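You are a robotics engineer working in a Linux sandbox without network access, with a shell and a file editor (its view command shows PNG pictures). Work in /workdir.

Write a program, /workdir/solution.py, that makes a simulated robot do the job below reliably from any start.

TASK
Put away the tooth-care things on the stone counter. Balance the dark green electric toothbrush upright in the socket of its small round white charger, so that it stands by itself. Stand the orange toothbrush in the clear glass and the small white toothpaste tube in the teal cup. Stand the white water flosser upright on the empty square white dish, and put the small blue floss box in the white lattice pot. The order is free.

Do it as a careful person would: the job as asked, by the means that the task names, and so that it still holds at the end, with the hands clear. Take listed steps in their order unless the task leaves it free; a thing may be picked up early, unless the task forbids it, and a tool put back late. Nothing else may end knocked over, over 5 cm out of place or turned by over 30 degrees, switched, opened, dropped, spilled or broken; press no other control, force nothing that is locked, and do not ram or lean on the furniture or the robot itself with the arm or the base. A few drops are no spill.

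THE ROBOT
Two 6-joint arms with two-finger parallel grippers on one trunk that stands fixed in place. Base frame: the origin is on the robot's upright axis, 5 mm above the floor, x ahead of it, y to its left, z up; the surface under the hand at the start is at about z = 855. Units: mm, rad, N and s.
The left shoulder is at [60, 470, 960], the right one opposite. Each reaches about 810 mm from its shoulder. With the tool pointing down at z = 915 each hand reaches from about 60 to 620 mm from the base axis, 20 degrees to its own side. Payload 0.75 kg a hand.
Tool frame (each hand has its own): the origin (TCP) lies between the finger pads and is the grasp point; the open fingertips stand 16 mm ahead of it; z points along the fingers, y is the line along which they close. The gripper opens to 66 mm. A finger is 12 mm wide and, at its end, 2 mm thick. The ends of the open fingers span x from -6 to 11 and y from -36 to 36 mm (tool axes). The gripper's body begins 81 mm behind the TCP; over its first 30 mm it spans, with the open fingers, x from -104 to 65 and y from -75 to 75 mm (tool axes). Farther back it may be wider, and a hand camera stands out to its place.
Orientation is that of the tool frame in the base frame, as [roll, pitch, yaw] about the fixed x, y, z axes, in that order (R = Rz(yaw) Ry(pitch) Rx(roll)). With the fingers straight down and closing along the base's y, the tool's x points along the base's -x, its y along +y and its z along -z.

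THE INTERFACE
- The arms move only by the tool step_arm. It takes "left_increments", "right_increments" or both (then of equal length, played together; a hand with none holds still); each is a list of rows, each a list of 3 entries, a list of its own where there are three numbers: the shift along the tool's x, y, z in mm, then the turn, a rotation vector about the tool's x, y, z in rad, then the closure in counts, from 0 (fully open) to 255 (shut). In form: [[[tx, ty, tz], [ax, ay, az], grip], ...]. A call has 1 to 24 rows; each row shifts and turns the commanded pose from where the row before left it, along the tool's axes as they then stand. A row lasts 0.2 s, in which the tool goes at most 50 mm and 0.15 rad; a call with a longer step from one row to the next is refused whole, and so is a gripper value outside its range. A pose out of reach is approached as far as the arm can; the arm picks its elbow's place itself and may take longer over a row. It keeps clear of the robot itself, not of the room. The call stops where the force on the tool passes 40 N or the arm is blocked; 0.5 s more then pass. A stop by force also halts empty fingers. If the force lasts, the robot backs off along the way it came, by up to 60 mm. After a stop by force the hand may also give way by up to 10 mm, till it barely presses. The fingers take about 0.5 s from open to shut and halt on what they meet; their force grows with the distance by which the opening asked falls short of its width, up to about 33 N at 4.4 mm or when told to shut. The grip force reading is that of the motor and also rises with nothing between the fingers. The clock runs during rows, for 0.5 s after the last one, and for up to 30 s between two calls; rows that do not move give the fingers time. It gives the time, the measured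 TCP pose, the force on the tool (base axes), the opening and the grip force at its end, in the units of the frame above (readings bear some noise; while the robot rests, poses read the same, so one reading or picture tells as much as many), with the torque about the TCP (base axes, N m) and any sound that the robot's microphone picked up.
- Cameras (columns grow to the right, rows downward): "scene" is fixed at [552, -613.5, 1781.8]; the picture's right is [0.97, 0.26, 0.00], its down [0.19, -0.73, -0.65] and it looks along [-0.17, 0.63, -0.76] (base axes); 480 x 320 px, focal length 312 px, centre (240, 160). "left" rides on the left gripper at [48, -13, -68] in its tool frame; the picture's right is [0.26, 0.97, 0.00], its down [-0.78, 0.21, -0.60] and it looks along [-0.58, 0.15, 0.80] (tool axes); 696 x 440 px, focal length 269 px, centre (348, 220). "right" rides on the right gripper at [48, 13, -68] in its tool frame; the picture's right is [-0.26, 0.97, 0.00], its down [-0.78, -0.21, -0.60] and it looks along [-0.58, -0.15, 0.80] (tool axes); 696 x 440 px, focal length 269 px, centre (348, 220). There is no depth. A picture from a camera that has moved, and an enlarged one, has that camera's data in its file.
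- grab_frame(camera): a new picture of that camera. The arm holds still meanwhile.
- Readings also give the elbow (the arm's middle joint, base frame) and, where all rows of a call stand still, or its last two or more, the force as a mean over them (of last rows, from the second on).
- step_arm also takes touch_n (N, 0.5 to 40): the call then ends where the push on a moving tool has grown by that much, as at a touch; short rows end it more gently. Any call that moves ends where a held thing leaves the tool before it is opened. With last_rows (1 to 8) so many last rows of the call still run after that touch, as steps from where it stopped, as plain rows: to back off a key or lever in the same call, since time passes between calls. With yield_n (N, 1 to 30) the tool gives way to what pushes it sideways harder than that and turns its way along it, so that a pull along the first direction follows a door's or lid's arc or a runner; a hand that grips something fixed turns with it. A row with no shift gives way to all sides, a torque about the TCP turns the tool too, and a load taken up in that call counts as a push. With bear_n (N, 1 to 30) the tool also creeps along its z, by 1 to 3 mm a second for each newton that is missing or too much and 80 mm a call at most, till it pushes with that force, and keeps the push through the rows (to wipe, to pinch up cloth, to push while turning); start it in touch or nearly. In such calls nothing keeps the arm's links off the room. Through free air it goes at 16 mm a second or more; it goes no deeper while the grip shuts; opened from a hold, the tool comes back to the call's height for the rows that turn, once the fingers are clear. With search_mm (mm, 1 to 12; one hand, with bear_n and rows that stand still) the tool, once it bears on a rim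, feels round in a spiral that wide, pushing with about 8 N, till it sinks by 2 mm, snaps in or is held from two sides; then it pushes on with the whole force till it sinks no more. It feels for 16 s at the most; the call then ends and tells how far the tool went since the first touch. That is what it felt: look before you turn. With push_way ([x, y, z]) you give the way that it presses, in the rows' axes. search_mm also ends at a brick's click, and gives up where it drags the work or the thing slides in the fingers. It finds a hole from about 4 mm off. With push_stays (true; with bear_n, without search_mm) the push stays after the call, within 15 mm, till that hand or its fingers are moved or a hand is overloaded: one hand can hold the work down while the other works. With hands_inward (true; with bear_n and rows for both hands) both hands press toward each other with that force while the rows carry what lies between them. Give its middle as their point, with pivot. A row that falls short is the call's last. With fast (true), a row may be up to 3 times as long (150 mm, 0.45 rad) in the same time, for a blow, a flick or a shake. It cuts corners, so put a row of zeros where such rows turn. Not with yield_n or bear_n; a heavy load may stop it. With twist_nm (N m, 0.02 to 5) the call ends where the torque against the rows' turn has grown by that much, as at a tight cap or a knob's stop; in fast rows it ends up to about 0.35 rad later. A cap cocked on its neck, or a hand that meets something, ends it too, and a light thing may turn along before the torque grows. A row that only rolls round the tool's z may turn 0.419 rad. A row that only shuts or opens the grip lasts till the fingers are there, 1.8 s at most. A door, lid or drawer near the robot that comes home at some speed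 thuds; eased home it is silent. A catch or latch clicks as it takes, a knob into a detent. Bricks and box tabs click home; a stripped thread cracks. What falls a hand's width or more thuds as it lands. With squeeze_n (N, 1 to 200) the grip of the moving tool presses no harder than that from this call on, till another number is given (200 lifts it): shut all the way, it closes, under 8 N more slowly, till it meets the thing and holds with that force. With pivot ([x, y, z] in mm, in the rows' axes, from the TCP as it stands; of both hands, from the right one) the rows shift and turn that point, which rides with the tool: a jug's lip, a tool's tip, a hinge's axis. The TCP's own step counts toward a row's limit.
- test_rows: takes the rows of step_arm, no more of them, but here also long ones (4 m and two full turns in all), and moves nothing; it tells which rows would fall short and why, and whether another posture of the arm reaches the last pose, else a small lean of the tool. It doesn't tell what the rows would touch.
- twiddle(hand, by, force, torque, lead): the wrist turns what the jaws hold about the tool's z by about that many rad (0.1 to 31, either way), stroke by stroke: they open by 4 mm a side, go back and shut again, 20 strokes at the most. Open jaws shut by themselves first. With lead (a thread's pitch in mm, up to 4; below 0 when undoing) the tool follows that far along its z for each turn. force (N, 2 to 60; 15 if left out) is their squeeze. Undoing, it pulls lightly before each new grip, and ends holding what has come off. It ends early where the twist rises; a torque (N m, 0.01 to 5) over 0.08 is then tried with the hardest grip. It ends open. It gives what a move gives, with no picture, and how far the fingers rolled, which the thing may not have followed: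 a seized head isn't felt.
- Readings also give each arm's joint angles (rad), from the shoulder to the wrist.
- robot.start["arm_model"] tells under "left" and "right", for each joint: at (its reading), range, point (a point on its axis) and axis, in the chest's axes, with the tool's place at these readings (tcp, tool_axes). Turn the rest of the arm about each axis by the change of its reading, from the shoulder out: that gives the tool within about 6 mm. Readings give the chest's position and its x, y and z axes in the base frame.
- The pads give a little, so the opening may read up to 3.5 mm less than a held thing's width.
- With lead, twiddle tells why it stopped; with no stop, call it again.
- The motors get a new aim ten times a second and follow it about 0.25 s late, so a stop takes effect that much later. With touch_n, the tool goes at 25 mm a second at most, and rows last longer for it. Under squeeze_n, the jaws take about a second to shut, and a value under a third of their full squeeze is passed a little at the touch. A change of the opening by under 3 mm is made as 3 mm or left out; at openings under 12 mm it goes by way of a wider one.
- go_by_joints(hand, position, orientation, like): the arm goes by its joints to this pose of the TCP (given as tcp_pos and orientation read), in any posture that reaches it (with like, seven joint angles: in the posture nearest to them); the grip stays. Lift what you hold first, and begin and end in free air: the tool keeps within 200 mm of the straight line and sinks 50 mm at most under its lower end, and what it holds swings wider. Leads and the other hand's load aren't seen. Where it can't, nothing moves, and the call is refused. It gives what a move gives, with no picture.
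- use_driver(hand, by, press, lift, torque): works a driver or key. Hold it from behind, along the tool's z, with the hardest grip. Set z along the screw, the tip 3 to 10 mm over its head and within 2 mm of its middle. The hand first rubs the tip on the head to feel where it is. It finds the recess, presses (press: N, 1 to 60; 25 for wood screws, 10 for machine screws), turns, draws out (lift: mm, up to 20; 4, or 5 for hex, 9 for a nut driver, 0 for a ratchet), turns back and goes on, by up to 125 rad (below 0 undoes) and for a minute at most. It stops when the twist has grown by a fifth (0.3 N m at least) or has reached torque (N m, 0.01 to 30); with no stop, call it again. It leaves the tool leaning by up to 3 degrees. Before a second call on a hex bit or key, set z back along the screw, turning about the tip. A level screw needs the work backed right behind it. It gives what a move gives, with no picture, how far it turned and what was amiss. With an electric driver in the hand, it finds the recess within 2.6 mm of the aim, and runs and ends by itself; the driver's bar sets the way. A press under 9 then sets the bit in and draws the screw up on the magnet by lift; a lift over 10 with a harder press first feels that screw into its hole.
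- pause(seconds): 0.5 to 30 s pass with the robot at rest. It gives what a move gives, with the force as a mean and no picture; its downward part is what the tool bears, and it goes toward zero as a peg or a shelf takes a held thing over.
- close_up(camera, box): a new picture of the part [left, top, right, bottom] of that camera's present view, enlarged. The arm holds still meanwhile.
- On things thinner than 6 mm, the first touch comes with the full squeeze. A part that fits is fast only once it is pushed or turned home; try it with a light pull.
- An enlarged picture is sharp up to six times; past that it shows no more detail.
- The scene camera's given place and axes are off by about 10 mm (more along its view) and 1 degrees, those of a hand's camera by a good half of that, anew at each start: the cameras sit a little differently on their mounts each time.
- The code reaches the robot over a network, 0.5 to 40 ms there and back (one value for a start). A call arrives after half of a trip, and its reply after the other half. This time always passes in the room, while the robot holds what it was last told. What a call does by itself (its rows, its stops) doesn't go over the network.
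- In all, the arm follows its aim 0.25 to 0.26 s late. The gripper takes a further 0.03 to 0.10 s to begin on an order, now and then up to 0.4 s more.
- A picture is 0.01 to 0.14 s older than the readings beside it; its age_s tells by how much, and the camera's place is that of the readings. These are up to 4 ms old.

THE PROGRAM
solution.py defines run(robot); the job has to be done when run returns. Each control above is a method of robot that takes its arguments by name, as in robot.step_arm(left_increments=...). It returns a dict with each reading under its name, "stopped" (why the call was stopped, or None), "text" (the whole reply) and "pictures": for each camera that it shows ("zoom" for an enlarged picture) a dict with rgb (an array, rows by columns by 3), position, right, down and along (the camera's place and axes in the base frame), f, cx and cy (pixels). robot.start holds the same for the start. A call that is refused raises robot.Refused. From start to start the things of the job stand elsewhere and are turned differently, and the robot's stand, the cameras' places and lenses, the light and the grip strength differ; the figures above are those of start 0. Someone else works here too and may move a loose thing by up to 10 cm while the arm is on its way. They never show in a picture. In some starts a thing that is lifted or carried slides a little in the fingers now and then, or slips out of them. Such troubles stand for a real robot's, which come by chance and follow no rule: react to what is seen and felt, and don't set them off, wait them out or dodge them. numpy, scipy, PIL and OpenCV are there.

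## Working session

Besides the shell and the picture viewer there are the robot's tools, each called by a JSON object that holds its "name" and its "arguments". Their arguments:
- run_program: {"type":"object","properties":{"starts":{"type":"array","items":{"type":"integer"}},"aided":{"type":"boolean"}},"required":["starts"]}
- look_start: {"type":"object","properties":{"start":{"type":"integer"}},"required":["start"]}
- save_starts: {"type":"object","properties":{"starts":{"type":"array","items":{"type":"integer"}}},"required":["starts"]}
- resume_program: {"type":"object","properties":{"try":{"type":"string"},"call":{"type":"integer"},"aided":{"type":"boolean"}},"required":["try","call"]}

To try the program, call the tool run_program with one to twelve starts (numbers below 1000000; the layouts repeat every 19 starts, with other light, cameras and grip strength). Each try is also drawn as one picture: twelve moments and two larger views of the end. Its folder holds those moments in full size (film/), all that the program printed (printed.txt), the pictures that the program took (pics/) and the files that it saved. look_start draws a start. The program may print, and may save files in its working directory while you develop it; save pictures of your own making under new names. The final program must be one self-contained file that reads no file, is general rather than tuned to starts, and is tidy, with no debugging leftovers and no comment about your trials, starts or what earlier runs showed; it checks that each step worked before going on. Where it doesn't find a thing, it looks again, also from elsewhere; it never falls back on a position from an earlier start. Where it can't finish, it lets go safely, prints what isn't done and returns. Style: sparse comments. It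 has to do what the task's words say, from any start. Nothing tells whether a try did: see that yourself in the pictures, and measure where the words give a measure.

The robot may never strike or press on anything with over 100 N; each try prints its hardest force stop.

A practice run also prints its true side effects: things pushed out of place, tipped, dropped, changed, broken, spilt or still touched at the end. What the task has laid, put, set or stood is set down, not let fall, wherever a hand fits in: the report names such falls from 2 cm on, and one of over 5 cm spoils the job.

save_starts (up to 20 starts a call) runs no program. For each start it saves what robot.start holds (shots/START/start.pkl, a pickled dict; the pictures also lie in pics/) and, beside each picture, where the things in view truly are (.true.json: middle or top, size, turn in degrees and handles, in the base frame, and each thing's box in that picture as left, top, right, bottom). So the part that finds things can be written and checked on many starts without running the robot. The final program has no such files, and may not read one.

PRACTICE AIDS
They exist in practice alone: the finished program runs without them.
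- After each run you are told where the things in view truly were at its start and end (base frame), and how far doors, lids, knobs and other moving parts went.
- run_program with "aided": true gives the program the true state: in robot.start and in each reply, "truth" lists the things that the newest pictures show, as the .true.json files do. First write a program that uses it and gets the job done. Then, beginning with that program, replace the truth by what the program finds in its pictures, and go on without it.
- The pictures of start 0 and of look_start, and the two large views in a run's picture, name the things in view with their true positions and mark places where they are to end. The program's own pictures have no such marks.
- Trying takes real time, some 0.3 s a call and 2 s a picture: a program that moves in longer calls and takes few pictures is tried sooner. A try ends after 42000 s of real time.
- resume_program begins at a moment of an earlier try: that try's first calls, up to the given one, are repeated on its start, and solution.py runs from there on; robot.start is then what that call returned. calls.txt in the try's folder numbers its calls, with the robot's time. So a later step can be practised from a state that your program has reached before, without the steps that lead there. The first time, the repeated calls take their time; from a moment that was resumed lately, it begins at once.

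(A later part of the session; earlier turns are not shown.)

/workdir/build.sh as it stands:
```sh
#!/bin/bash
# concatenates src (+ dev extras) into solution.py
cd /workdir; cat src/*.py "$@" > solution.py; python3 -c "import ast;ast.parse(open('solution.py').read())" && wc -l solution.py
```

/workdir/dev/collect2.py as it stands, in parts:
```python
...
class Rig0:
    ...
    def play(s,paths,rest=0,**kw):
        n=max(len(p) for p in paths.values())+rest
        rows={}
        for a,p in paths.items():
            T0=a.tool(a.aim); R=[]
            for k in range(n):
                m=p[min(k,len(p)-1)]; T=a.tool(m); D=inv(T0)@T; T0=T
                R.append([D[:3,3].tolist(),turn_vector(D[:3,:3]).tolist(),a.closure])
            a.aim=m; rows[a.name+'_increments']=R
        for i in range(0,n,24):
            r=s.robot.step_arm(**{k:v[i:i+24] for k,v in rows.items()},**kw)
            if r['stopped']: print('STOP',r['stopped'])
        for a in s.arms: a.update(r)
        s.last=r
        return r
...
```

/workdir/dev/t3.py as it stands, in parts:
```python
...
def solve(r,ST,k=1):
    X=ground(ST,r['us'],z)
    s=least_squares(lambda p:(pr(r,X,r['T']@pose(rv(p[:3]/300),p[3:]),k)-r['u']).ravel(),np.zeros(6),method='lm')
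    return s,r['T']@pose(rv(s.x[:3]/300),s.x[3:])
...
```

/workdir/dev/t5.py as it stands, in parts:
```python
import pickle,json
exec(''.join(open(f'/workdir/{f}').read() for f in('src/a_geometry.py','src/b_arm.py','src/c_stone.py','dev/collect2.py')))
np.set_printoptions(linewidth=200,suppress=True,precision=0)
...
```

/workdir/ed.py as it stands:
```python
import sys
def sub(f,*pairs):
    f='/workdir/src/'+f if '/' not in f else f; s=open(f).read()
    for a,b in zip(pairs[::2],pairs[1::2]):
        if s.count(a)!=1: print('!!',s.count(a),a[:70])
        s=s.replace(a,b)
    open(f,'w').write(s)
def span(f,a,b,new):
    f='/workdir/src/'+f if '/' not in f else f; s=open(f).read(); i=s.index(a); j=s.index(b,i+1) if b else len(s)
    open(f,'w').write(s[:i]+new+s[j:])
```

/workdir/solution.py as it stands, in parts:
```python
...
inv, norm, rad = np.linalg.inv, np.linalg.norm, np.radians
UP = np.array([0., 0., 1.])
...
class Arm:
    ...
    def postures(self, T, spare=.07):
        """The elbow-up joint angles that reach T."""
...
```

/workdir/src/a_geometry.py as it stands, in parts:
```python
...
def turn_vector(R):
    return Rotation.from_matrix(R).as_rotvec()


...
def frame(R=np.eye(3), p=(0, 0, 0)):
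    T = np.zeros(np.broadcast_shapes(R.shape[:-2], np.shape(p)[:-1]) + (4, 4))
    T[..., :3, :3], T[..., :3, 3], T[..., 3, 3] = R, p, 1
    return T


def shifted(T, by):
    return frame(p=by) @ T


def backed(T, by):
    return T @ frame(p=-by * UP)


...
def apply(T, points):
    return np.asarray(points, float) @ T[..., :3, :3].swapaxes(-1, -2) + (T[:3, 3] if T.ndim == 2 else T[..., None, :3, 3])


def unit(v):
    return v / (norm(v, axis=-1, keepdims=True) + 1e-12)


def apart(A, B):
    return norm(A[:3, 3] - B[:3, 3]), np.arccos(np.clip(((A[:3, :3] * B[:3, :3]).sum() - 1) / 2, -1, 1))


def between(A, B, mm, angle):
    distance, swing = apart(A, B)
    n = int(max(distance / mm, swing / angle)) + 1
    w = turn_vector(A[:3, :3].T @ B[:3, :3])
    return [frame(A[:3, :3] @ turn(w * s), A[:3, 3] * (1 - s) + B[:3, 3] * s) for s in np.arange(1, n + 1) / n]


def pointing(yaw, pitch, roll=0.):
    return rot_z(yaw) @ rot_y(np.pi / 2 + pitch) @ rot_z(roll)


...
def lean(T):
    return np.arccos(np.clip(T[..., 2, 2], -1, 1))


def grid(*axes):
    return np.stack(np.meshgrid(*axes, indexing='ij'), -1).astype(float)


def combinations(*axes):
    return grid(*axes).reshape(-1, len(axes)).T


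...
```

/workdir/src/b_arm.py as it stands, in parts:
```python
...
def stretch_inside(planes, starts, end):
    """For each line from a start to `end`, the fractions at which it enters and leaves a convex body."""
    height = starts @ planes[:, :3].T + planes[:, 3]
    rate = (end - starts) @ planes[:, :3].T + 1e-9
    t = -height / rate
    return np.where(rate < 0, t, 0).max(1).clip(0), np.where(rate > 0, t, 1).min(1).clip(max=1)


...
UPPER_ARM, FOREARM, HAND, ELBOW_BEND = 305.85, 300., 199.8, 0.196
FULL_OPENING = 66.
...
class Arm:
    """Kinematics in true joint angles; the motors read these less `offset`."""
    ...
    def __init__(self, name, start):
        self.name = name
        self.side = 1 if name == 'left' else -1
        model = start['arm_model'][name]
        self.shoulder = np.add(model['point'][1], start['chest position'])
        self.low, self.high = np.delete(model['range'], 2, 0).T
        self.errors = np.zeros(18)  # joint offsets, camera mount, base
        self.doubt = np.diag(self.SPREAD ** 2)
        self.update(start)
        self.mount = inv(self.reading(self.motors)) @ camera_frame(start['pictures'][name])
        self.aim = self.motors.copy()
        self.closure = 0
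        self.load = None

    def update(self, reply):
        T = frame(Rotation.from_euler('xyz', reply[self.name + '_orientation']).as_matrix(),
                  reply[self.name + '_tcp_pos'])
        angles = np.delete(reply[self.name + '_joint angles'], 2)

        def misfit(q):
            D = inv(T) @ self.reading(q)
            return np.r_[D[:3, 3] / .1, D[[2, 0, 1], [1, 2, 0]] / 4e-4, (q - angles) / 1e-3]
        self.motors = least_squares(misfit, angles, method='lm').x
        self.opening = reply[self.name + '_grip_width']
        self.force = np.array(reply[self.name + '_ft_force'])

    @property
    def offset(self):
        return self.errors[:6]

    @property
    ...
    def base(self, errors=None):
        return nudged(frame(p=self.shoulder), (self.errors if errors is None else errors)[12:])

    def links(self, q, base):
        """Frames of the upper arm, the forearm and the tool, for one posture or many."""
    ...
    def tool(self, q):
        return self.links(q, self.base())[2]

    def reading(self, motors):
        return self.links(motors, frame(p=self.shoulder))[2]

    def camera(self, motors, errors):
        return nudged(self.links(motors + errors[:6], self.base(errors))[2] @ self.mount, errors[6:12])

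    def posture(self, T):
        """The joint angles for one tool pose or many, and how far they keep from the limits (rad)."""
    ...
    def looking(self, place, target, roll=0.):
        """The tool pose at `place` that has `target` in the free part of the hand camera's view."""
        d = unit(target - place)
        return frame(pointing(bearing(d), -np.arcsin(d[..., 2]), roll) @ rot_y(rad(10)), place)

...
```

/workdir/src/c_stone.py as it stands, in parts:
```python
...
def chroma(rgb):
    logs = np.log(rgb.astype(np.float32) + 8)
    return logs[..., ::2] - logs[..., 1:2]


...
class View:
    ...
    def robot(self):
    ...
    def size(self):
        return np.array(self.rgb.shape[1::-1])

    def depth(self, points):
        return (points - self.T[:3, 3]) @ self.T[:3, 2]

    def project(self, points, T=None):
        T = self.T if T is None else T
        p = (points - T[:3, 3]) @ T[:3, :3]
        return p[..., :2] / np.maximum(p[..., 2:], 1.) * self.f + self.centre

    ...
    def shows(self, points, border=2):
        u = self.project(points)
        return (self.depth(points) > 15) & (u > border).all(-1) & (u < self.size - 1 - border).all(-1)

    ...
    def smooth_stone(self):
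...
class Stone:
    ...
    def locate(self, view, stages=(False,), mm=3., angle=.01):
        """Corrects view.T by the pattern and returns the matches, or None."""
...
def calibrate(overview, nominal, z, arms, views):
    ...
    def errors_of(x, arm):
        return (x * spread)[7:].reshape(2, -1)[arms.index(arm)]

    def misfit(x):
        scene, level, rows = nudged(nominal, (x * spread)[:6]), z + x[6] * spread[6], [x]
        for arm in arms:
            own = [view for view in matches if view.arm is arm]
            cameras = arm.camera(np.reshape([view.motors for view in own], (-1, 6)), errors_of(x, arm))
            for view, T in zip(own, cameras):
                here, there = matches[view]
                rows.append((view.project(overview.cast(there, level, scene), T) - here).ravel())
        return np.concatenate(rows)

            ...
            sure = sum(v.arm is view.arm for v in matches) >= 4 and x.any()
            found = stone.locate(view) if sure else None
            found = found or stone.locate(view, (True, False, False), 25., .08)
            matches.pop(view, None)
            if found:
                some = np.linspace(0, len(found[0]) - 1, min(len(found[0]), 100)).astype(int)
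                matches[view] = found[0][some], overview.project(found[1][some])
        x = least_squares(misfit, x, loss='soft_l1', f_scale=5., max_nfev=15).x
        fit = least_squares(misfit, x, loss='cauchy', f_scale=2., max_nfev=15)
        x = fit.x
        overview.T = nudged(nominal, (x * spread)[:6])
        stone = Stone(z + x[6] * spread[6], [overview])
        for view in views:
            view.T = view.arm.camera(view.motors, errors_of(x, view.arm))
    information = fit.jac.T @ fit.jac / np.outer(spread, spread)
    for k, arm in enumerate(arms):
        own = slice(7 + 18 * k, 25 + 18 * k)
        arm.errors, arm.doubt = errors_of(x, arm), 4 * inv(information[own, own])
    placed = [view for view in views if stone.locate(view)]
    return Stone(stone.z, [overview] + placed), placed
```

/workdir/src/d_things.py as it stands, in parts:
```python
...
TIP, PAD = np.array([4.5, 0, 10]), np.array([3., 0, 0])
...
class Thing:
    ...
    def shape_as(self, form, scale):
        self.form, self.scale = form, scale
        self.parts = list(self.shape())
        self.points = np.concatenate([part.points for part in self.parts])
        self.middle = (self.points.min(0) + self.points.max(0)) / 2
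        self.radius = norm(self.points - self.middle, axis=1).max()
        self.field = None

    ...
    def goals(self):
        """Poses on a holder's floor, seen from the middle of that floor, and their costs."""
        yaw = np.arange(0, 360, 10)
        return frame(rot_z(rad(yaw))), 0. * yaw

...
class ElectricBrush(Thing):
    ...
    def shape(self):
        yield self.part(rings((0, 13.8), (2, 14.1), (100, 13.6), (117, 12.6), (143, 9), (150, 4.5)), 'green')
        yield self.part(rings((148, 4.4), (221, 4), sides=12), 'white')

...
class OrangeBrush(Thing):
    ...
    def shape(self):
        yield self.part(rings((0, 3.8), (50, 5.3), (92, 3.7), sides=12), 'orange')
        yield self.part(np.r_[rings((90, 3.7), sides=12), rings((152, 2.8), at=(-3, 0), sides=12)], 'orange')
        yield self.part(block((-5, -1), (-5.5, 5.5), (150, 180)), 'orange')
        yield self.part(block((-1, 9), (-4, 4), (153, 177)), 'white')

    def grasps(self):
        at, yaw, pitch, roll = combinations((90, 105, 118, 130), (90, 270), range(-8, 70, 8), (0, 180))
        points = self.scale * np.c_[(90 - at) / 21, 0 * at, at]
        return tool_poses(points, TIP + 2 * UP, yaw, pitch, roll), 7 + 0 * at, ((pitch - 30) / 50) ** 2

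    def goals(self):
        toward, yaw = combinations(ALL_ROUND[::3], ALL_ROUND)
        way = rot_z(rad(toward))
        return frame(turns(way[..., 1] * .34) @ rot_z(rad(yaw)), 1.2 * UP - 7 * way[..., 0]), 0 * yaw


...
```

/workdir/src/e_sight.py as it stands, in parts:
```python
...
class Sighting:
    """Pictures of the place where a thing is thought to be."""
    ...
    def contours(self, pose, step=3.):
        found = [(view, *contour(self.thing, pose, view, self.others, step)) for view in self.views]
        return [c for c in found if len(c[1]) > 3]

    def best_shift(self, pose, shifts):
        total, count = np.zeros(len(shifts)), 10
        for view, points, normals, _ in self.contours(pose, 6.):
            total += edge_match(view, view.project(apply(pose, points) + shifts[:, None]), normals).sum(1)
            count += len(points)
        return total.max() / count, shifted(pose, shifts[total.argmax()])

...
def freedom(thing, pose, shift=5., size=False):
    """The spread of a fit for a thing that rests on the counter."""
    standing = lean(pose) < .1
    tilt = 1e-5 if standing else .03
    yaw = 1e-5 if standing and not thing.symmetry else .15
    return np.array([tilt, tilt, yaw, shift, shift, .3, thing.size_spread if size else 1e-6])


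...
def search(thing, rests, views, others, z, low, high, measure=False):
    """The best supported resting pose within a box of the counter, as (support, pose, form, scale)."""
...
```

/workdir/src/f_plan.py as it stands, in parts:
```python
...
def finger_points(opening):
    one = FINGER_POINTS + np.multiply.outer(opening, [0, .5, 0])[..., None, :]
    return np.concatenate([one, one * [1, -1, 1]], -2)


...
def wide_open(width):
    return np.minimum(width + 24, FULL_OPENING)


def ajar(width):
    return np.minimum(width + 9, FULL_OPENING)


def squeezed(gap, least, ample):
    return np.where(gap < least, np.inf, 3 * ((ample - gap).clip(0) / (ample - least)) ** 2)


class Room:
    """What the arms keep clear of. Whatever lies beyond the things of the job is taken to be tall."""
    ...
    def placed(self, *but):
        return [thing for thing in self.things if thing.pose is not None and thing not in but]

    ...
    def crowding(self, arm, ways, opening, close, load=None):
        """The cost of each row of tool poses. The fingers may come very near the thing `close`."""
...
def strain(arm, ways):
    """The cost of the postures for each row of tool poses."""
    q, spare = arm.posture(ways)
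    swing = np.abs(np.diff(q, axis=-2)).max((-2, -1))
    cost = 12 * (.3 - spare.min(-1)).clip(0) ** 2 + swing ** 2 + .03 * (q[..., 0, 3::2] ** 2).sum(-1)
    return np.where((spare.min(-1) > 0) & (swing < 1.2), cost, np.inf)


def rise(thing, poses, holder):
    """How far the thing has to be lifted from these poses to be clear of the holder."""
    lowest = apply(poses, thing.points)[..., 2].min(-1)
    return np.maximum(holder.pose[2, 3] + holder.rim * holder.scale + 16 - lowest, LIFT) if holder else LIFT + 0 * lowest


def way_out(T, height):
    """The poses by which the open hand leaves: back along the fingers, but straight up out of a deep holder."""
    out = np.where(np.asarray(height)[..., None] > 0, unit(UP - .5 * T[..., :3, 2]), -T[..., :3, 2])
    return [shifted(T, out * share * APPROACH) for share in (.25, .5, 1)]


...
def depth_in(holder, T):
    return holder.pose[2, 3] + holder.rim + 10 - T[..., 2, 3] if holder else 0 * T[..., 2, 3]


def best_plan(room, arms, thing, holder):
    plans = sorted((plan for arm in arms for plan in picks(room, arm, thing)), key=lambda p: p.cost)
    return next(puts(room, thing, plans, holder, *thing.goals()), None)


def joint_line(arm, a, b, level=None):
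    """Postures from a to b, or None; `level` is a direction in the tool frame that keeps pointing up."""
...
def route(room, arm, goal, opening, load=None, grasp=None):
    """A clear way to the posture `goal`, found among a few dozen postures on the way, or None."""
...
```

View /workdir/v/a.png

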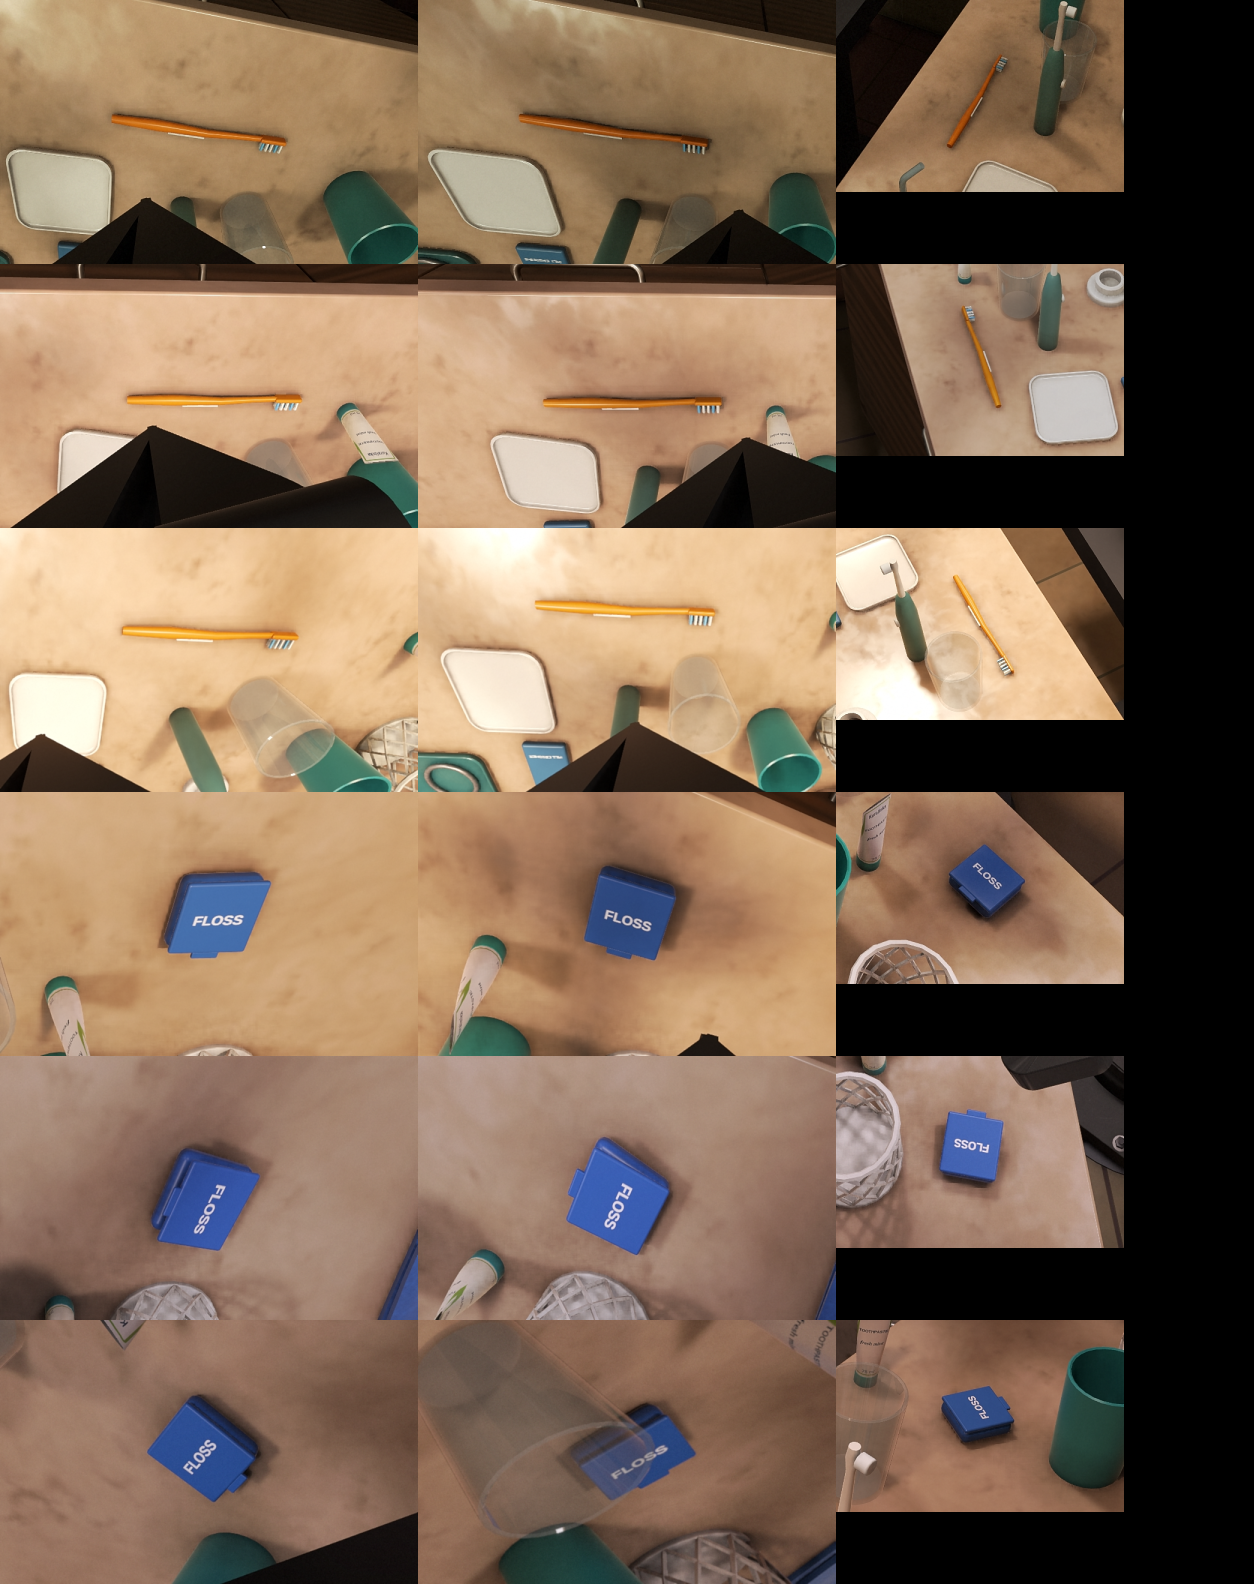

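```bash
cd /workdir && python3 - <<'E'
from ed import *
sub('b_arm.py','''        self.doubt = np.diag(self.SPREAD ** 2)
''','','''        self.aim = self.motors.copy()
        self.closure = 0
        self.load = None
''','''        self.closure = 0
        self.assume_at_rest()

    def assume_at_rest(self):
        self.aim = self.target = self.motors
        self.drag, self.trim = np.zeros((2, 6))

    def aim_at(self, target):
        """The motor angles to ask for, so that the joints get to `target` against friction and weight."""
        drag = np.clip(self.drag + (target - self.target) / .0008, -1, 1)
        fading = np.exp(-np.abs(target - self.target).max() / .5)
        self.trim = np.where(drag * self.drag < 0, 0, fading * self.trim)
        self.drag, self.target = drag, target
        reach = UPPER_ARM * np.sin(target[1] + ELBOW_BEND) + FOREARM * np.sin(target[1] + target[2])
        middle = np.array([0, 9.5 - .054 * reach, -3, 0, 0, 0])
        friction = np.array([2, 4 + .026 * reach, 7, 0, 0, 0])
        self.aim = target + (middle + friction * drag) / 1000 + self.trim
        return self.aim
''')
sub('c_stone.py','''    information = fit.jac.T @ fit.jac / np.outer(spread, spread)
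    for k, arm in enumerate(arms):
        own = slice(7 + 18 * k, 25 + 18 * k)
        arm.errors, arm.doubt = errors_of(x, arm), 4 * inv(information[own, own])
''','''    for arm in arms:
        arm.errors = errors_of(x, arm)
''','''        fit = least_squares(misfit, x, loss='cauchy', f_scale=2., max_nfev=15)
        x = fit.x
''','''        x = least_squares(misfit, x, loss='cauchy', f_scale=2., max_nfev=15).x
''')
sub('d_things.py','combinations((90, 105, 118, 130)','combinations((45, 70, 90, 105, 118, 130)')
E
cat > src/g_rig.py <<'E'
# ---------------------------------------------------------------- moving and looking

SWEEP = np.array([[.99, -.35, 1.67, -.12, 1.26, .21], [.65, -.1, 1.41, -.08, 1.32, -1.17], [-.16, .42, .91, 1., 1.65, -2.7],
                  [-.33, .23, 1.08, .78, 1.81, -2.2], [-.3, -.52, 1.72, .38, 1.66, -.7], [-.14, -.6, 1.83, .38, 1.53, .81],
                  [-.09, -.5, 1.81, .99, 1.42, 1.49], [1.31, -.36, 1.63, -.5, 1.49, 2.38]])
HOME = np.array([0, -.4, 1.6, 0, 1.6, 0])


class Setback(Exception):
    """A step did not work out."""


class Stopped(Setback):
    """The robot ended a move by itself."""


def paced(arm, Q, speed):
    """One posture for each row along the path Q, easing in and out; `speed` is in mm a row."""
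    places = arm.tool(Q)[:, :3, 3]
    steps = np.maximum(norm(np.diff(places, axis=0), axis=1), 220 * norm(np.diff(Q, axis=0), axis=1)) / speed
    way = np.r_[0, np.cumsum(steps + 1e-9)]
    count = int(way[-1] + min(way[-1], 2)) + 1
    rate = np.minimum(np.minimum(np.arange(count), np.arange(count)[::-1]) + .7, 2.5)
    return np.stack([np.interp(np.cumsum(rate) / rate.sum() * way[-1], way, q) for q in Q.T], 1)


class Rig:
    def __init__(self, robot):
        self.robot = robot
        self.arms = [Arm(name, robot.start) for name in ('left', 'right')]
        self.scene = View(robot.start['pictures']['scene'], self.arms)
        self.stone, self.tints, self.calibration = None, {}, {}

    def other(self, arm):
        return self.arms[1 - self.arms.index(arm)]

    def play(self, postures, **options):
        """Sends rows of motor angles, for one arm or both."""
        rows = {}
        for arm, targets in postures.items():
            rows[arm], T = [], arm.reading(arm.aim)
            for target in targets:
                for step in between(T, arm.reading(arm.aim_at(target)), 49, .148):
                    D, T = inv(T) @ step, step
                    rows[arm].append([D[:3, 3].tolist(), turn_vector(D[:3, :3]).tolist(), arm.closure])
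        count = max(map(len, rows.values()))
        for arm, own in rows.items():
            own += [[[0, 0, 0], [0, 0, 0], arm.closure]] * (count - len(own))
        for first in range(0, count, 24):
            reply = self.robot.step_arm(**{arm.name + '_increments': own[first:first + 24] for arm, own in rows.items()},
                                        **options)
            self.read(reply)
            if reply['stopped']:
                for arm in rows:
                    arm.assume_at_rest()
                raise Stopped(reply['stopped'])

    def read(self, reply):
        for arm in self.arms:
            arm.update(reply)

    def follow(self, paths, speed=32.):
        self.play({arm: paced(arm, np.r_[[arm.target + arm.offset], Q[1:]], speed) - arm.offset for arm, Q in paths.items()})

    def swing(self, goals):
        self.follow({arm: joint_line(arm, arm.q, q) for arm, q in goals.items()})

    def slide(self, arm, *poses, speed=9.):
        way = [arm.tool(arm.target + arm.offset)]
        for T in poses:
            way += between(way[-1], T, 3, .02)
        Q, spare = arm.posture(np.array(way))
        if spare.min() < -.1 or np.abs(np.diff(Q, axis=0)).max() > .3:
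            raise Setback('out of reach')
        self.follow({arm: Q}, speed)

    def settle(self, arm, within=.8, point=(0, 0, 0)):
        """Makes up for what the joints fall short by, for a point given in the tool frame."""
        for _ in range(4):
            at = apply(arm.pose, point)
            miss = apply(arm.tool(arm.target + arm.offset), point) - at
            if norm(miss) < within:
                break
            J = (apply(arm.tool(arm.q + 1e-4 * np.eye(6)[:3]), [point])[:, 0] - at).T / 1e-4
            step = np.r_[np.linalg.solve(J.T @ J + 400 * np.eye(3), J.T @ miss), 0, 0, 0].clip(-.02, .02)
            arm.drag = np.clip(arm.drag + step / .003, -1, 1)
            arm.trim = arm.trim + step
            self.play({arm: [arm.target]})

    def grip(self, arm, opening, squeeze=200.):
        arm.closure = int(round(255 * (1 - opening / FULL_OPENING)))
        self.play({arm: [arm.target] * 2}, squeeze_n=squeeze)

    def realign(self, arm):
        """Makes the commanded pose a known one again, as is needed after a stop."""
        T = arm.reading(arm.aim)
        self.read(self.robot.go_by_joints(hand=arm.name, position=T[:3, 3].tolist(), like=np.insert(arm.aim, 2, 0).tolist(),
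                                          orientation=Rotation.from_matrix(T[:3, :3]).as_euler('xyz').tolist()))

    def enlarged(self, view, low, high):
        picture = self.robot.close_up(camera=view.arm.name if view.arm else 'scene',
                                      box=np.r_[low, high].astype(float).tolist())['pictures']['zoom']
        part = View(picture, self.arms, view.arm)
        part.T, part.tint = view.T, view.tint
        return part

    def close_up(self, view, points, margin=30.):
        u = view.project(points) + .5
        needed = np.ptp(u, axis=0) + 2 * margin * view.f / view.depth(points).mean()
        half = view.size / 2 * np.clip((needed / view.size).max(), 1 / 6, 1)
        middle = np.clip((u.min(0) + u.max(0)) / 2, half, view.size - half)
        return self.enlarged(view, middle - half, middle + half)

    def overview(self):
        """The scene camera's view of the counter, four times enlarged."""
        whole = View(self.robot.start['pictures']['scene'], self.arms)
        (w, h), counter = whole.size, grid(range(260, 960, 20), range(-900, 900, 20), (855, 1100)).reshape(-1, 3)
        whole.rgb = np.zeros((4 * h, 4 * w, 3), np.uint8)
        whole.f, whole.centre, whole.T, whole.tint = 4 * whole.f, 4 * whole.centre + 1.5, self.scene.T, self.scene.tint
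        for i, j in np.unique(self.scene.project(counter[self.scene.shows(counter)]) * 4 // (w, h), axis=0).astype(int):
            corner = np.array([i * w, j * h]) / 4
            whole.rgb[j * h:(j + 1) * h, i * w:(i + 1) * w] = self.enlarged(self.scene, corner, corner + (w / 4, h / 4)).rgb
        return whole

    def hand_view(self, arm):
        """A new picture; the stone in it also corrects the arm's joint offsets."""
        view = View(self.robot.grab_frame(camera=arm.name)['pictures'][arm.name], self.arms, arm)
        if self.stone:
            view.tint = self.tints[arm]
            found = self.stone.locate(view) or self.stone.locate(view, (True, False), 8., .03)
            if found:
                def errors(x):
                    return self.calibration[arm] + np.r_[x * rad([.1, .15, .15, .3, .3, .3]), np.zeros(12)]
                pixels, points = found
                weight = min(1., np.sqrt(40 / len(points)))
                arm.errors = errors(least_squares(
                    lambda x: np.r_[weight * (view.project(points, arm.camera(view.motors, errors(x))) - pixels).ravel(), x],
                    np.zeros(6), loss='soft_l1').x)
                view.T = arm.camera(view.motors, arm.errors)
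            view.found = found
        return view

    def look(self, *spots):
        """Both hands' views, and close-ups of each set of points from all cameras."""
        wide = [self.hand_view(arm) for arm in self.arms]
        groups = []
        for points in spots:
            groups.append([])
            for view in wide + [self.scene]:
                if view.shows(points).any():
                    far = view.depth(points).min() > .5 * view.f
                    groups[-1].append(self.close_up(view, points) if far else view)
        return wide, groups

    def survey(self, x=320., z=1200., spots=(450, 270, 90)):
        views = []
        for left, right in zip(spots, spots[::-1]):
            self.swing({arm: arm.posture(frame(pointing(0, rad(62)), [x, y, z]))[0]
                        for arm, y in zip(self.arms, (left, -right))})
            views += map(self.hand_view, self.arms)
        self.swing({arm: HOME for arm in self.arms})
        return views

    def calibrate(self):
        overview, views = self.overview(), []
        for arm in self.arms:
            arm.closure = 245
        for motors in SWEEP:
            self.swing({arm: motors for arm in self.arms})
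            views += map(self.hand_view, self.arms)
        self.swing({arm: HOME for arm in self.arms})
        views += self.survey()
        self.stone, placed = calibrate(overview, self.scene.T, 855., self.arms, views)
        spots = grid(range(430, 600, 12), range(-500, 500, 12), [self.stone.z]).reshape(-1, 3)
        seen = collections.defaultdict(list)
        for view in [overview] + views:
            u, v = view.project(spots[view.shows(spots)]).astype(int).T
            seen[view.arm].append(chroma(view.rgb[v, u][view.smooth_stone()[v, u] > 0]))
        self.tints = {camera: np.median(np.concatenate(tints), 0) for camera, tints in seen.items()}
        for view in [overview, self.scene] + views:
            view.tint = self.tints[view.arm]
        self.scene.T = overview.T
        self.calibration = {arm: arm.errors for arm in self.arms}
        return [overview] + placed


E
cat > src/h_job.py <<'E'
# ---------------------------------------------------------------- the job

COUNTER = np.array([280, -700]), np.array([780, 720])


def outline(thing):
    return apply(thing.pose, thing.points)


class Job:
    def __init__(self, robot):
        self.rig = Rig(robot)
        self.things = cup, electric, orange, box, flosser, pot, dish, tube, charger, glass = [
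            kind() for kind in (Cup, ElectricBrush, OrangeBrush, FlossBox, Flosser, Pot, Dish, Tube, Charger, Glass)]
        self.holders = {electric: charger, tube: cup, box: pot, orange: glass, flosser: dish}
        self.known = {}  # how well each thing's shape matched when it was found
        self.done = set()
        self.room = None

    def find_all(self):
        views = self.rig.calibrate()
        for thing in self.things:
            rests = thing.rests[:2 if isinstance(thing, OrangeBrush) else 1]
            self.known[thing], thing.pose, *shape = search(thing, rests, views, self.things, self.rig.stone.z, *COUNTER, True)
            thing.shape_as(*shape)
        self.room = Room(self.rig.stone.z, self.things, views)

    def refit(self, thing, views):
        """Corrects a resting thing's pose. False if it is not there, None if its place is out of sight."""
        sighting = Sighting(thing, thing.pose, views, self.things, .6)
        _, pose = sighting.best_shift(thing.pose, grid(range(-4, 5), range(-4, 5), [0]).reshape(-1, 3))
        pose, _ = sighting.fit(pose, freedom(thing, pose), (2.5, 1.5))
        support, sight = sighting.support(pose)
        note('refit', thing, pose, views, support, sight)
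        if sight < .35:
            return None
        if support < .5 * self.known[thing]:
            return False
        thing.pose = pose
        return True

    def refit_held(self, arm, thing, grasp, views):
        """The grasp as it now is."""
        pose = arm.pose @ inv(grasp)
        sighting = Sighting(thing, pose, views, self.things, .6)
        pose, _ = sighting.fit(pose, np.array([.03, .2, .05, 4, 1, 4, 1e-6]), about=arm.pose @ frame(p=PAD))
        support, sight = sighting.support(pose)
        note('held', thing, pose, views, support, sight)
        thing.pose = pose
        return inv(pose) @ arm.pose

    def go(self, arm, T, opening, load=None, grasp=None):
        way = route(self.room, arm, arm.posture(T)[0], opening, load, grasp)
        if way is None:
            raise Setback('no clear way')
        self.rig.follow({arm: way}, 20. if load else 32.)

    def pick(self, thing, plan):
        rig, arm = self.rig, plan.arm
        arm.closure = int(255 * (1 - wide_open(plan.width) / FULL_OPENING))
        self.go(arm, backed(thing.pose @ plan.grasp, APPROACH), wide_open(plan.width))
        for distance in 20, 0:
            _, (views,) = rig.look(outline(thing))
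            if not self.refit(thing, views):
                raise Setback('it is not where it was')
            rig.slide(arm, backed(thing.pose @ plan.grasp, distance))
            rig.settle(arm, 1. + distance / 20)
        rig.grip(arm, 0, thing.squeeze)
        note('gripped', arm.opening, plan.width)
        if abs(arm.opening + 1.5 - plan.width) > 4.5:
            raise Setback('the fingers missed it')
        grasp = inv(thing.pose) @ arm.pose
        rig.slide(arm, shifted(arm.pose, LIFT * UP))
        return grasp

    def put(self, thing, holder, plan, grasp):
        rig, arm = self.rig, plan.arm
        thing.pose = arm.pose @ inv(grasp)
        _, (views,) = rig.look(outline(thing))
        grasp = self.refit_held(arm, thing, grasp, views)

        def goal(height):
            return shifted(plan.goal, holder.pose[:3, 3] + (holder.floor + height) * UP)

        top = rise(thing, goal(0), holder)
        self.go(arm, goal(top) @ grasp, plan.width, thing, grasp)
        for height in top, top - 10, 8:
            for _ in range(3):
                rig.slide(arm, goal(height) @ grasp)
                rig.settle(arm, thing.play * .7, inv(grasp)[:3, 3])
                thing.pose = arm.pose @ inv(grasp)
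                _, (views, holder_views) = rig.look(outline(thing), outline(holder))
                grasp = self.refit_held(arm, thing, grasp, views)
                if self.refit(holder, holder_views) is False:
                    raise Setback(f'the {holder.name} is not where it was')
                note('miss', height, (thing.pose - goal(height))[:3, 3])
                if norm((thing.pose - goal(height))[:2, 3]) < thing.play:
                    break
        rig.slide(arm, goal(-2) @ grasp, speed=3.)
        note('down', (arm.pose @ inv(grasp) - goal(0))[:3, 3])
        thing.pose = arm.pose @ inv(grasp)
        rig.grip(arm, ajar(plan.width))
        rig.slide(arm, *way_out(arm.pose, depth_in(holder, arm.pose)))
        _, (views,) = rig.look(outline(thing))
        sighting = Sighting(thing, thing.pose, views, self.things, .6)
        pose, _ = sighting.fit(thing.pose, np.array([.1, .1, .1, 4, 4, 2, 1e-6]))
        note('after', thing, pose, views, *sighting.support(pose))

    def post(self, watcher, plan, thing, holder):
        """Brings the idle hand to where its camera sees both ends of the work."""
        poses = thing.pose, shifted(plan.goal, holder.pose[:3, 3] + holder.floor * UP)
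        spots = np.array([T[:3, 3] + 20 * UP for T in poses])
        places = grid((250, 330, 410), watcher.side * np.arange(40, 520, 60), self.room.z + np.array([200, 330])).reshape(-1, 3)
        T = np.array([watcher.looking(place, spots.mean(0) + 60 * UP) for place in places])
        busy = plan.arm.posture(np.array(poses) @ plan.grasp)[0]
        _, fore, hand = plan.arm.links(np.r_[busy, [plan.arm.q]], plan.arm.base())
        innermost = (watcher.side * np.concatenate([apply(hand, HAND_POINTS), apply(fore, FOREARM_POINTS)], 1)[..., 1]).max()
        cost = strain(watcher, np.stack([T, T], 1)) + self.room.crowding(watcher, T[:, None], 0., None)
        cost += squeezed((watcher.side * apply(T, np.r_[HAND_POINTS, finger_points(0.)])[..., 1]).min(1) - innermost, 60, 140)
        eyes = (T @ watcher.mount)[:, :3, 3]
        for spot, q, weight in zip(spots, busy, (1, 2)):
            solids = plan.arm.solids(q) + [(part, t.pose) for t in self.room.placed(thing, holder) for part in t.parts]
            hidden = np.any([np.less(*stretch_inside(part.planes - [0, 0, 0, 15], apply(inv(S), eyes), apply(inv(S), spot)))
                             for part, S in solids if part.distance(apply(inv(S), spot)) > 16], 0)
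            cost += weight * (2 * hidden + norm(eyes - spot, axis=1) / 400
                              + (unit(eyes - spot) @ unit(self.rig.scene.T[:3, 3] - spot)) ** 4)
        watcher.closure = 245
        self.go(watcher, T[cost.argmin()] if cost.min() < np.inf else watcher.tool(HOME), 0.)

    def work(self):
        self.find_all()
        for thing, holder in self.holders.items():
            plan = best_plan(self.room, self.rig.arms, thing, holder)
            if plan:
                try:
                    self.post(self.rig.other(plan.arm), plan, thing, holder)
                    self.put(thing, holder, plan, self.pick(thing, plan))
                except Setback as setback:
                    print(thing.name, setback)
                    self.rig.grip(plan.arm, wide_open(plan.width))
                    self.rig.slide(plan.arm, backed(plan.arm.pose, 50))
                    self.rig.realign(plan.arm)
                self.go(plan.arm, plan.arm.tool(HOME), plan.arm.opening)


def run(robot):
    Job(robot).work()
E
cat > dev/spy.py <<'E'


import time, pickle, traceback, os
np.set_printoptions(linewidth=200,suppress=True,precision=1)
TNAMES={Cup:'rinsing cup',ElectricBrush:'electric toothbrush',OrangeBrush:'toothbrush',FlossBox:'dental floss box',Flosser:'water flosser',Pot:'lattice pot',Dish:'tablet dish',Tube:'toothpaste tube',Charger:'toothbrush charger',Glass:'tooth glass'}
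class Spy:
    def __init__(s,robot):
        s.r=robot; s.start=robot.start; s.Refused=robot.Refused; s.n=0; s.t=0; s.truth={}; s.f=open('log.txt','w'); s.t0=time.time(); s.k=0; s.rep=open('replies.pkl','wb'); pickle.dump(robot.start,s.rep); os.makedirs('fits',exist_ok=True)
    def __getattr__(s,name):
        def call(**kw):
            try: r=getattr(s.r,name)(**kw)
            except s.Refused as e:
                pickle.dump((name,str(e)),s.rep); note('REFUSED',name,str(e)[:200]); raise
            s.n+=1; s.t=r.get('time',s.t)
            s.truth.update({t['name']:t for t in r.get('truth',[])})
            pickle.dump((name,{**r,'truth':None,'pictures':{c:{**p,'rgb':None} for c,p in r.get('pictures',{}).items()}}),s.rep); s.rep.flush()
            if r.get('stopped') or 'sound' in r.get('text','') or 'heard' in r.get('text',''): note('TEXT',r.get('stopped'),[l for l in r['text'].split('\n') if not l.startswith(('left_','right_','chest','time'))])
            return r
        return call
def note(tag,*a):
    s=SPY; txt=a
    if a and isinstance(a[0],Thing) and len(a)>2 and isinstance(a[2],list):
        t,pose,views=a[:3]; T=s.truth.get(TNAMES[type(t)]); s.k+=1
        old=t.pose if t.pose is not None else pose
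        txt=['#%d'%s.k,t.name,apply(pose,t.middle),'moved',apply(pose,t.middle)-apply(old,t.middle),'%.1f°'%np.degrees(apart(pose,old)[1]),'lean %.1f'%np.degrees(lean(pose)),'foot %.1f'%(apply(pose,t.points)[:,2].min()-JOB.rig.stone.z),*a[3:]]
        if T: txt+=['| true',apply(pose,t.middle)-T.get('centre',T.get('top')),T.get('tilt'),T.get('foot_top_z',[0])[0]]
        ims=[]
        for v,P,N,_ in Sighting(t,pose,views,JOB.things,.3,20,3).contours(pose,2.):
            k=260/v.size.max(); im=cv2.resize(v.rgb,None,fx=k,fy=k,interpolation=cv2.INTER_AREA).clip(0,255).astype(np.uint8)[:260,:260]
            for u in (v.project(apply(pose,P))+.5)*k: im[min(int(u[1]),im.shape[0]-1),min(int(u[0]),im.shape[1]-1)]=(255,0,0)
            ims.append(np.pad(im,((0,260-im.shape[0]),(0,2),(0,0))))
        if ims: cv2.imwrite('fits/%03d_%s.png'%(s.k,tag),np.hstack(ims)[...,::-1])
    print('%d %.0fs r%.0f'%(s.n,s.t,time.time()-s.t0),tag,*['%.2f'%x if isinstance(x,(float,np.floating)) else x for x in txt],file=s.f,flush=True)
def wrap(cls,name,after):
    f=getattr(cls,name)
    def g(self,*a,**k):
        n=SPY.n; r=f(self,*a,**k); after(self,r,SPY.n-n,*a,**k); return r
    setattr(cls,name,g)
def _err(a): return (a.pose-a.tool(a.target+a.offset))[:3,3]
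wrap(Rig,'play',lambda s,r,n,p,**k: s.stone and [note('   play',a.name[0],len(p[a]),a.pose[:3,3].round(),'err',_err(a),'jerr',1e3*(a.motors-a.target),'lead',1e3*(a.aim-a.motors)[:3],'drag',a.drag[:3],'q',np.round(a.motors*100).astype(int),'w',a.opening) for a in p])
wrap(Rig,'hand_view',lambda s,v,n,a: s.stone and note('   view',a.name[0],len(v.found[0]) if getattr(v,'found',0) else 0,(a.pose-a.links(a.motors+s.calibration[a][:6],a.base())[2])[:3,3]))
_init=Job.__init__
def _i(self,robot):
    global JOB; JOB=self; _init(self,robot)
Job.__init__=_i
_run=run
def run(robot):
    global SPY; SPY=Spy(robot)
    try: _run(SPY)
    except Exception: note('EXC',traceback.format_exc()); raise
    finally: note('end')
E
./build.sh dev/spy.py
```

```text
1593 solution.py
```

{"name": "run_program", "arguments": {"starts": [19,22,26], "aided": true}}

```text
start 19: the program ran to its end; ended at 318 s after 367 calls; force stops 0; side effects: none; picture: runs/010_start19/film.png
truly, at the start (base frame, mm): electric toothbrush middle [568.0, 121.0, 966.0], turned 83.0 degrees; toothbrush charger top [696.0, 176.0, 867.0], turned -97.0 degrees; toothbrush middle [472.0, 134.0, 860.0], turned 83.0 degrees; tooth glass middle [485.0, 280.0, 905.0], turned -100.0 degrees; toothpaste tube middle [539.0, 360.0, 898.0], turned -3.0 degrees; rinsing cup middle [626.0, 365.0, 905.0], turned 140.0 degrees; water flosser middle [502.0, -266.0, 972.0], turned -104.0 degrees; tablet dish middle [550.0, -36.0, 859.0], turned -89.0 degrees; dental floss box middle [484.0, 442.0, 862.0], turned 88.0 degrees; lattice pot middle [635.0, 478.0, 895.0], turned -14.0 degrees; blue dental floss lid middle [484.0, 442.0, 871.0], turned to -0.0 degrees (shut 0.0, open 120.0);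 nail gel brush middle [592.0, -602.0, 861.0], turned 87.0 degrees; make-up sponge middle [561.0, -674.0, 867.0]; make-up brush middle [592.0, -335.0, 870.0], turned 85.0 degrees
truly, at the end (base frame, mm): electric toothbrush middle [712.0, 170.0, 985.0], turned 72.0 degrees; toothbrush charger top [696.0, 176.0, 867.0], turned -97.0 degrees; toothbrush middle [500.0, 294.0, 940.0], turned 45.0 degrees; tooth glass middle [485.0, 280.0, 905.0], turned -100.0 degrees; toothpaste tube middle [623.0, 367.0, 902.0], turned -17.0 degrees; rinsing cup middle [626.0, 365.0, 905.0], turned 140.0 degrees; water flosser middle [547.0, -36.0, 976.0], turned -73.0 degrees; tablet dish middle [550.0, -36.0, 859.0], turned -89.0 degrees; dental floss box middle [483.0, 440.0, 862.0], turned 87.0 degrees; lattice pot middle [635.0, 478.0, 895.0], turned -14.0 degrees; water flosser button middle [558.0, -33.0, 984.0], slid to -0.0 (shut 0.0, open 3.0); brush head middle [738.0, 161.0, 1084.0], turned to -40.0 degrees (shut -40.0, open 40.0); toothbrush charger middle [696.0, 176.0, 869.0], turned -97.0 degrees; blue dental floss lid middle [484.0, 440.0, 871.0], turned to -0.0 degrees (shut 0.0, open 120.0); pill crusher lever middle [756.0, -22.0, 985.0], turned to 0.0 degrees (shut 0.0, open 80.0); pill crusher middle [708.0, -16.0, 881.0], turned -97.0 degrees
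truly, parts that move: blue dental floss lid turns from 0 (shut) to 120 (open) degrees: -0 at the start, -0 to -0 on the way, -0 at the end; brush head turns from -40 (shut) to 40 (open) degrees: -40 at the start, -40 to -40 on the way, -40 at the end; water flosser button slides from 0 (shut) to 3 (open) mm: -0 at the start, -0 to -0 on the way, -0 at the end; electric toothbrush button slides from 0 (shut) to 2 (open) mm: -0 at the start, -0 to -0 on the way, -0 at the end; pill crusher lever turns from 0 (shut) to 80 (open) degrees: 0 at the start, 0 to 0 on the way, 0 at the end; facial steamer switch turns from -8 (shut) to 8 (open) degrees: -8 at the start, -8 to -8 on the way, -8 at the end; basin cupboard right door turns from 0 (shut) to 95 (open) degrees: 0 at the start, 0 to 0 on the way, 0 at the end
electric toothbrush out of reach
floss box the fingers missed it

start 22: the program ran to its end; ended at 354 s after 460 calls; force stops 0; side effects: none; picture: runs/010_start22/film.png
truly, at the start (base frame, mm): electric toothbrush middle [520.0, -148.0, 971.0], turned 87.0 degrees; toothbrush charger top [643.0, -85.0, 872.0], turned -93.0 degrees; toothbrush middle [423.0, -141.0, 865.0], turned 87.0 degrees; tooth glass middle [539.0, -70.0, 910.0], turned 83.0 degrees; toothpaste tube middle [371.0, 59.0, 904.0], turned 8.0 degrees; rinsing cup middle [485.0, 36.0, 910.0], turned -105.0 degrees; water flosser middle [512.0, -430.0, 977.0], turned -38.0 degrees; tablet dish middle [506.0, -270.0, 864.0], turned 1.0 degrees; dental floss box middle [445.0, 292.0, 867.0], turned 179.0 degrees; lattice pot middle [438.0, 169.0, 902.0], turned 28.0 degrees; brush head middle [530.0, -149.0, 1073.0], turned to -40.0 degrees (shut -40.0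, open 40.0); water flosser button middle [518.0, -421.0, 985.0], slid to -0.0 (shut 0.0, open 3.0); blue dental floss lid middle [445.0, 290.0, 883.0], turned to 18.8 degrees (shut 0.0, open 120.0); toothbrush charger middle [643.0, -85.0, 874.0], turned -93.0 degrees; pill crusher lever middle [717.0, -279.0, 990.0], turned to 0.0 degrees (shut 0.0, open 80.0)
truly, at the end (base frame, mm): electric toothbrush middle [585.0, -184.0, 887.0], turned -166.0 degrees; toothbrush charger top [644.0, -84.0, 872.0], turned -93.0 degrees; toothbrush middle [541.0, -50.0, 945.0], turned 94.0 degrees; tooth glass middle [539.0, -70.0, 910.0], turned 83.0 degrees; toothpaste tube middle [494.0, 28.0, 908.0], turned -45.0 degrees; rinsing cup middle [485.0, 37.0, 910.0], turned -105.0 degrees; water flosser middle [502.0, -280.0, 981.0], turned 2.0 degrees; tablet dish middle [506.0, -270.0, 864.0], turned 1.0 degrees; lattice pot middle [438.0, 170.0, 902.0], turned 28.0 degrees; water flosser button middle [502.0, -269.0, 989.0], slid to -0.0 (shut 0.0, open 3.0); toothbrush charger middle [644.0, -84.0, 874.0], turned -93.0 degrees; electric toothbrush button middle [605.0, -178.0, 892.0], slid to -0.0 (shut 0.0, open 2.0); make-up brush middle [572.0, -602.0, 875.0], turned 89.0 degrees; brush head middle [544.0, -277.0, 871.0], turned to -38.3 degrees (shut -40.0, open 40.0); gold ring middle [630.0, -510.0, 867.0], turned 87.0 degrees; toothbrush charger cord middle [778.0, -78.0, 867.0]
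truly, parts that move: brush head turns from -40 (shut) to 40 (open) degrees: -40 at the start, -40 to -37.7 on the way, -38.3 at the end; water flosser button slides from 0 (shut) to 3 (open) mm: -0 at the start, -0 to -0 on the way, -0 at the end; blue dental floss lid turns from 0 (shut) to 120 (open) degrees: 18.8 at the start, 15.8 to 18.8 on the way, 15.8 at the end; pill crusher lever turns from 0 (shut) to 80 (open) degrees: 0 at the start, 0 to 0 on the way, 0 at the end; electric toothbrush button slides from 0 (shut) to 2 (open) mm: -0 at the start, -0 to -0 on the way, -0 at the end; counter stop valve turns from 0 (shut) to 90 (open) degrees: 90 at the start, 90 to 90 on the way, 90 at the end; facial steamer switch turns from -8 (shut) to 8 (open) degrees: -8 at the start, -8 to -8 on the way, -8 at the end

start 26: the program ran to its end; ended at 330 s after 395 calls; force stops 0; side effects: none; picture: runs/010_start26/film.png
truly, at the start (base frame, mm): electric toothbrush middle [489.0, -4.0, 966.0], turned 93.0 degrees; toothbrush charger top [605.0, 72.0, 867.0], turned -87.0 degrees; toothbrush middle [391.0, -7.0, 860.0], turned 93.0 degrees; tooth glass middle [423.0, 166.0, 905.0], turned -53.0 degrees; toothpaste tube middle [328.0, 127.0, 899.0], turned 82.0 degrees; rinsing cup middle [532.0, 206.0, 905.0], turned 114.0 degrees; water flosser middle [452.0, -297.0, 973.0], turned -60.0 degrees; tablet dish middle [474.0, -88.0, 859.0], turned -178.0 degrees; dental floss box middle [398.0, 430.0, 861.0], turned 142.0 degrees; lattice pot middle [441.0, 319.0, 896.0], turned 82.0 degrees; brush head middle [499.0, -3.0, 1068.0], turned to -40.0 degrees (shut -40.0, open 40.0); blue dental floss lid middle [398.0, 431.0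, 870.0], turned to -0.0 degrees (shut 0.0, open 120.0); pill crusher lever middle [698.0, -113.0, 985.0], turned to 0.0 degrees (shut 0.0, open 80.0)
truly, at the end (base frame, mm): electric toothbrush middle [697.0, 0.0, 885.0], turned 119.0 degrees; toothbrush charger top [602.0, 73.0, 867.0], turned -88.0 degrees; toothbrush middle [438.0, 180.0, 940.0], turned 45.0 degrees; tooth glass middle [423.0, 166.0, 905.0], turned -53.0 degrees; toothpaste tube middle [532.0, 203.0, 903.0], turned 149.0 degrees; rinsing cup middle [532.0, 206.0, 905.0], turned 114.0 degrees; water flosser middle [474.0, -89.0, 977.0], turned -18.0 degrees; tablet dish middle [474.0, -88.0, 859.0], turned -178.0 degrees; lattice pot middle [442.0, 320.0, 896.0], turned 82.0 degrees; water flosser button middle [478.0, -78.0, 984.0], slid to -0.0 (shut 0.0, open 3.0); toothbrush charger middle [602.0, 73.0, 869.0], turned -88.0 degrees; electric toothbrush button middle [679.0, 8.0, 875.0], slid to -0.0 (shut 0.0, open 2.0); blue dental floss lid middle [442.0, 318.0, 874.0], turned to -0.0 degrees (shut 0.0, open 120.0); pill crusher lever middle [698.0, -113.0, 985.0], turned to 0.0 degrees (shut 0.0, open 80.0); pill crusher middle [650.0, -116.0, 881.0], turned -87.0 degrees; toothbrush charger cord middle [736.0, 93.0, 863.0]
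truly, parts that move: brush head turns from -40 (shut) to 40 (open) degrees: -40 at the start, -40 to -39.9 on the way, -39.9 at the end; blue dental floss lid turns from 0 (shut) to 120 (open) degrees: -0 at the start, -0 to 0.1 on the way, -0 at the end; pill crusher lever turns from 0 (shut) to 80 (open) degrees: 0 at the start, 0 to 0 on the way, 0 at the end; electric toothbrush button slides from 0 (shut) to 2 (open) mm: -0 at the start, -0 to -0 on the way, -0 at the end; water flosser button slides from 0 (shut) to 3 (open) mm: -0 at the start, -0 to -0 on the way, -0 at the end; ultrasonic cleaner lid turns from 0 (shut) to 100 (open) degrees: -0 at the start, -0 to -0 on the way, -0 at the end; counter stop valve turns from 0 (shut) to 90 (open) degrees: 90 at the start, 90 to 90 on the way, 90 at the end; facial steamer switch turns from -8 (shut) to 8 (open) degrees: -8 at the start, -8 to -7.7 on the way, -7.7 at the end
```

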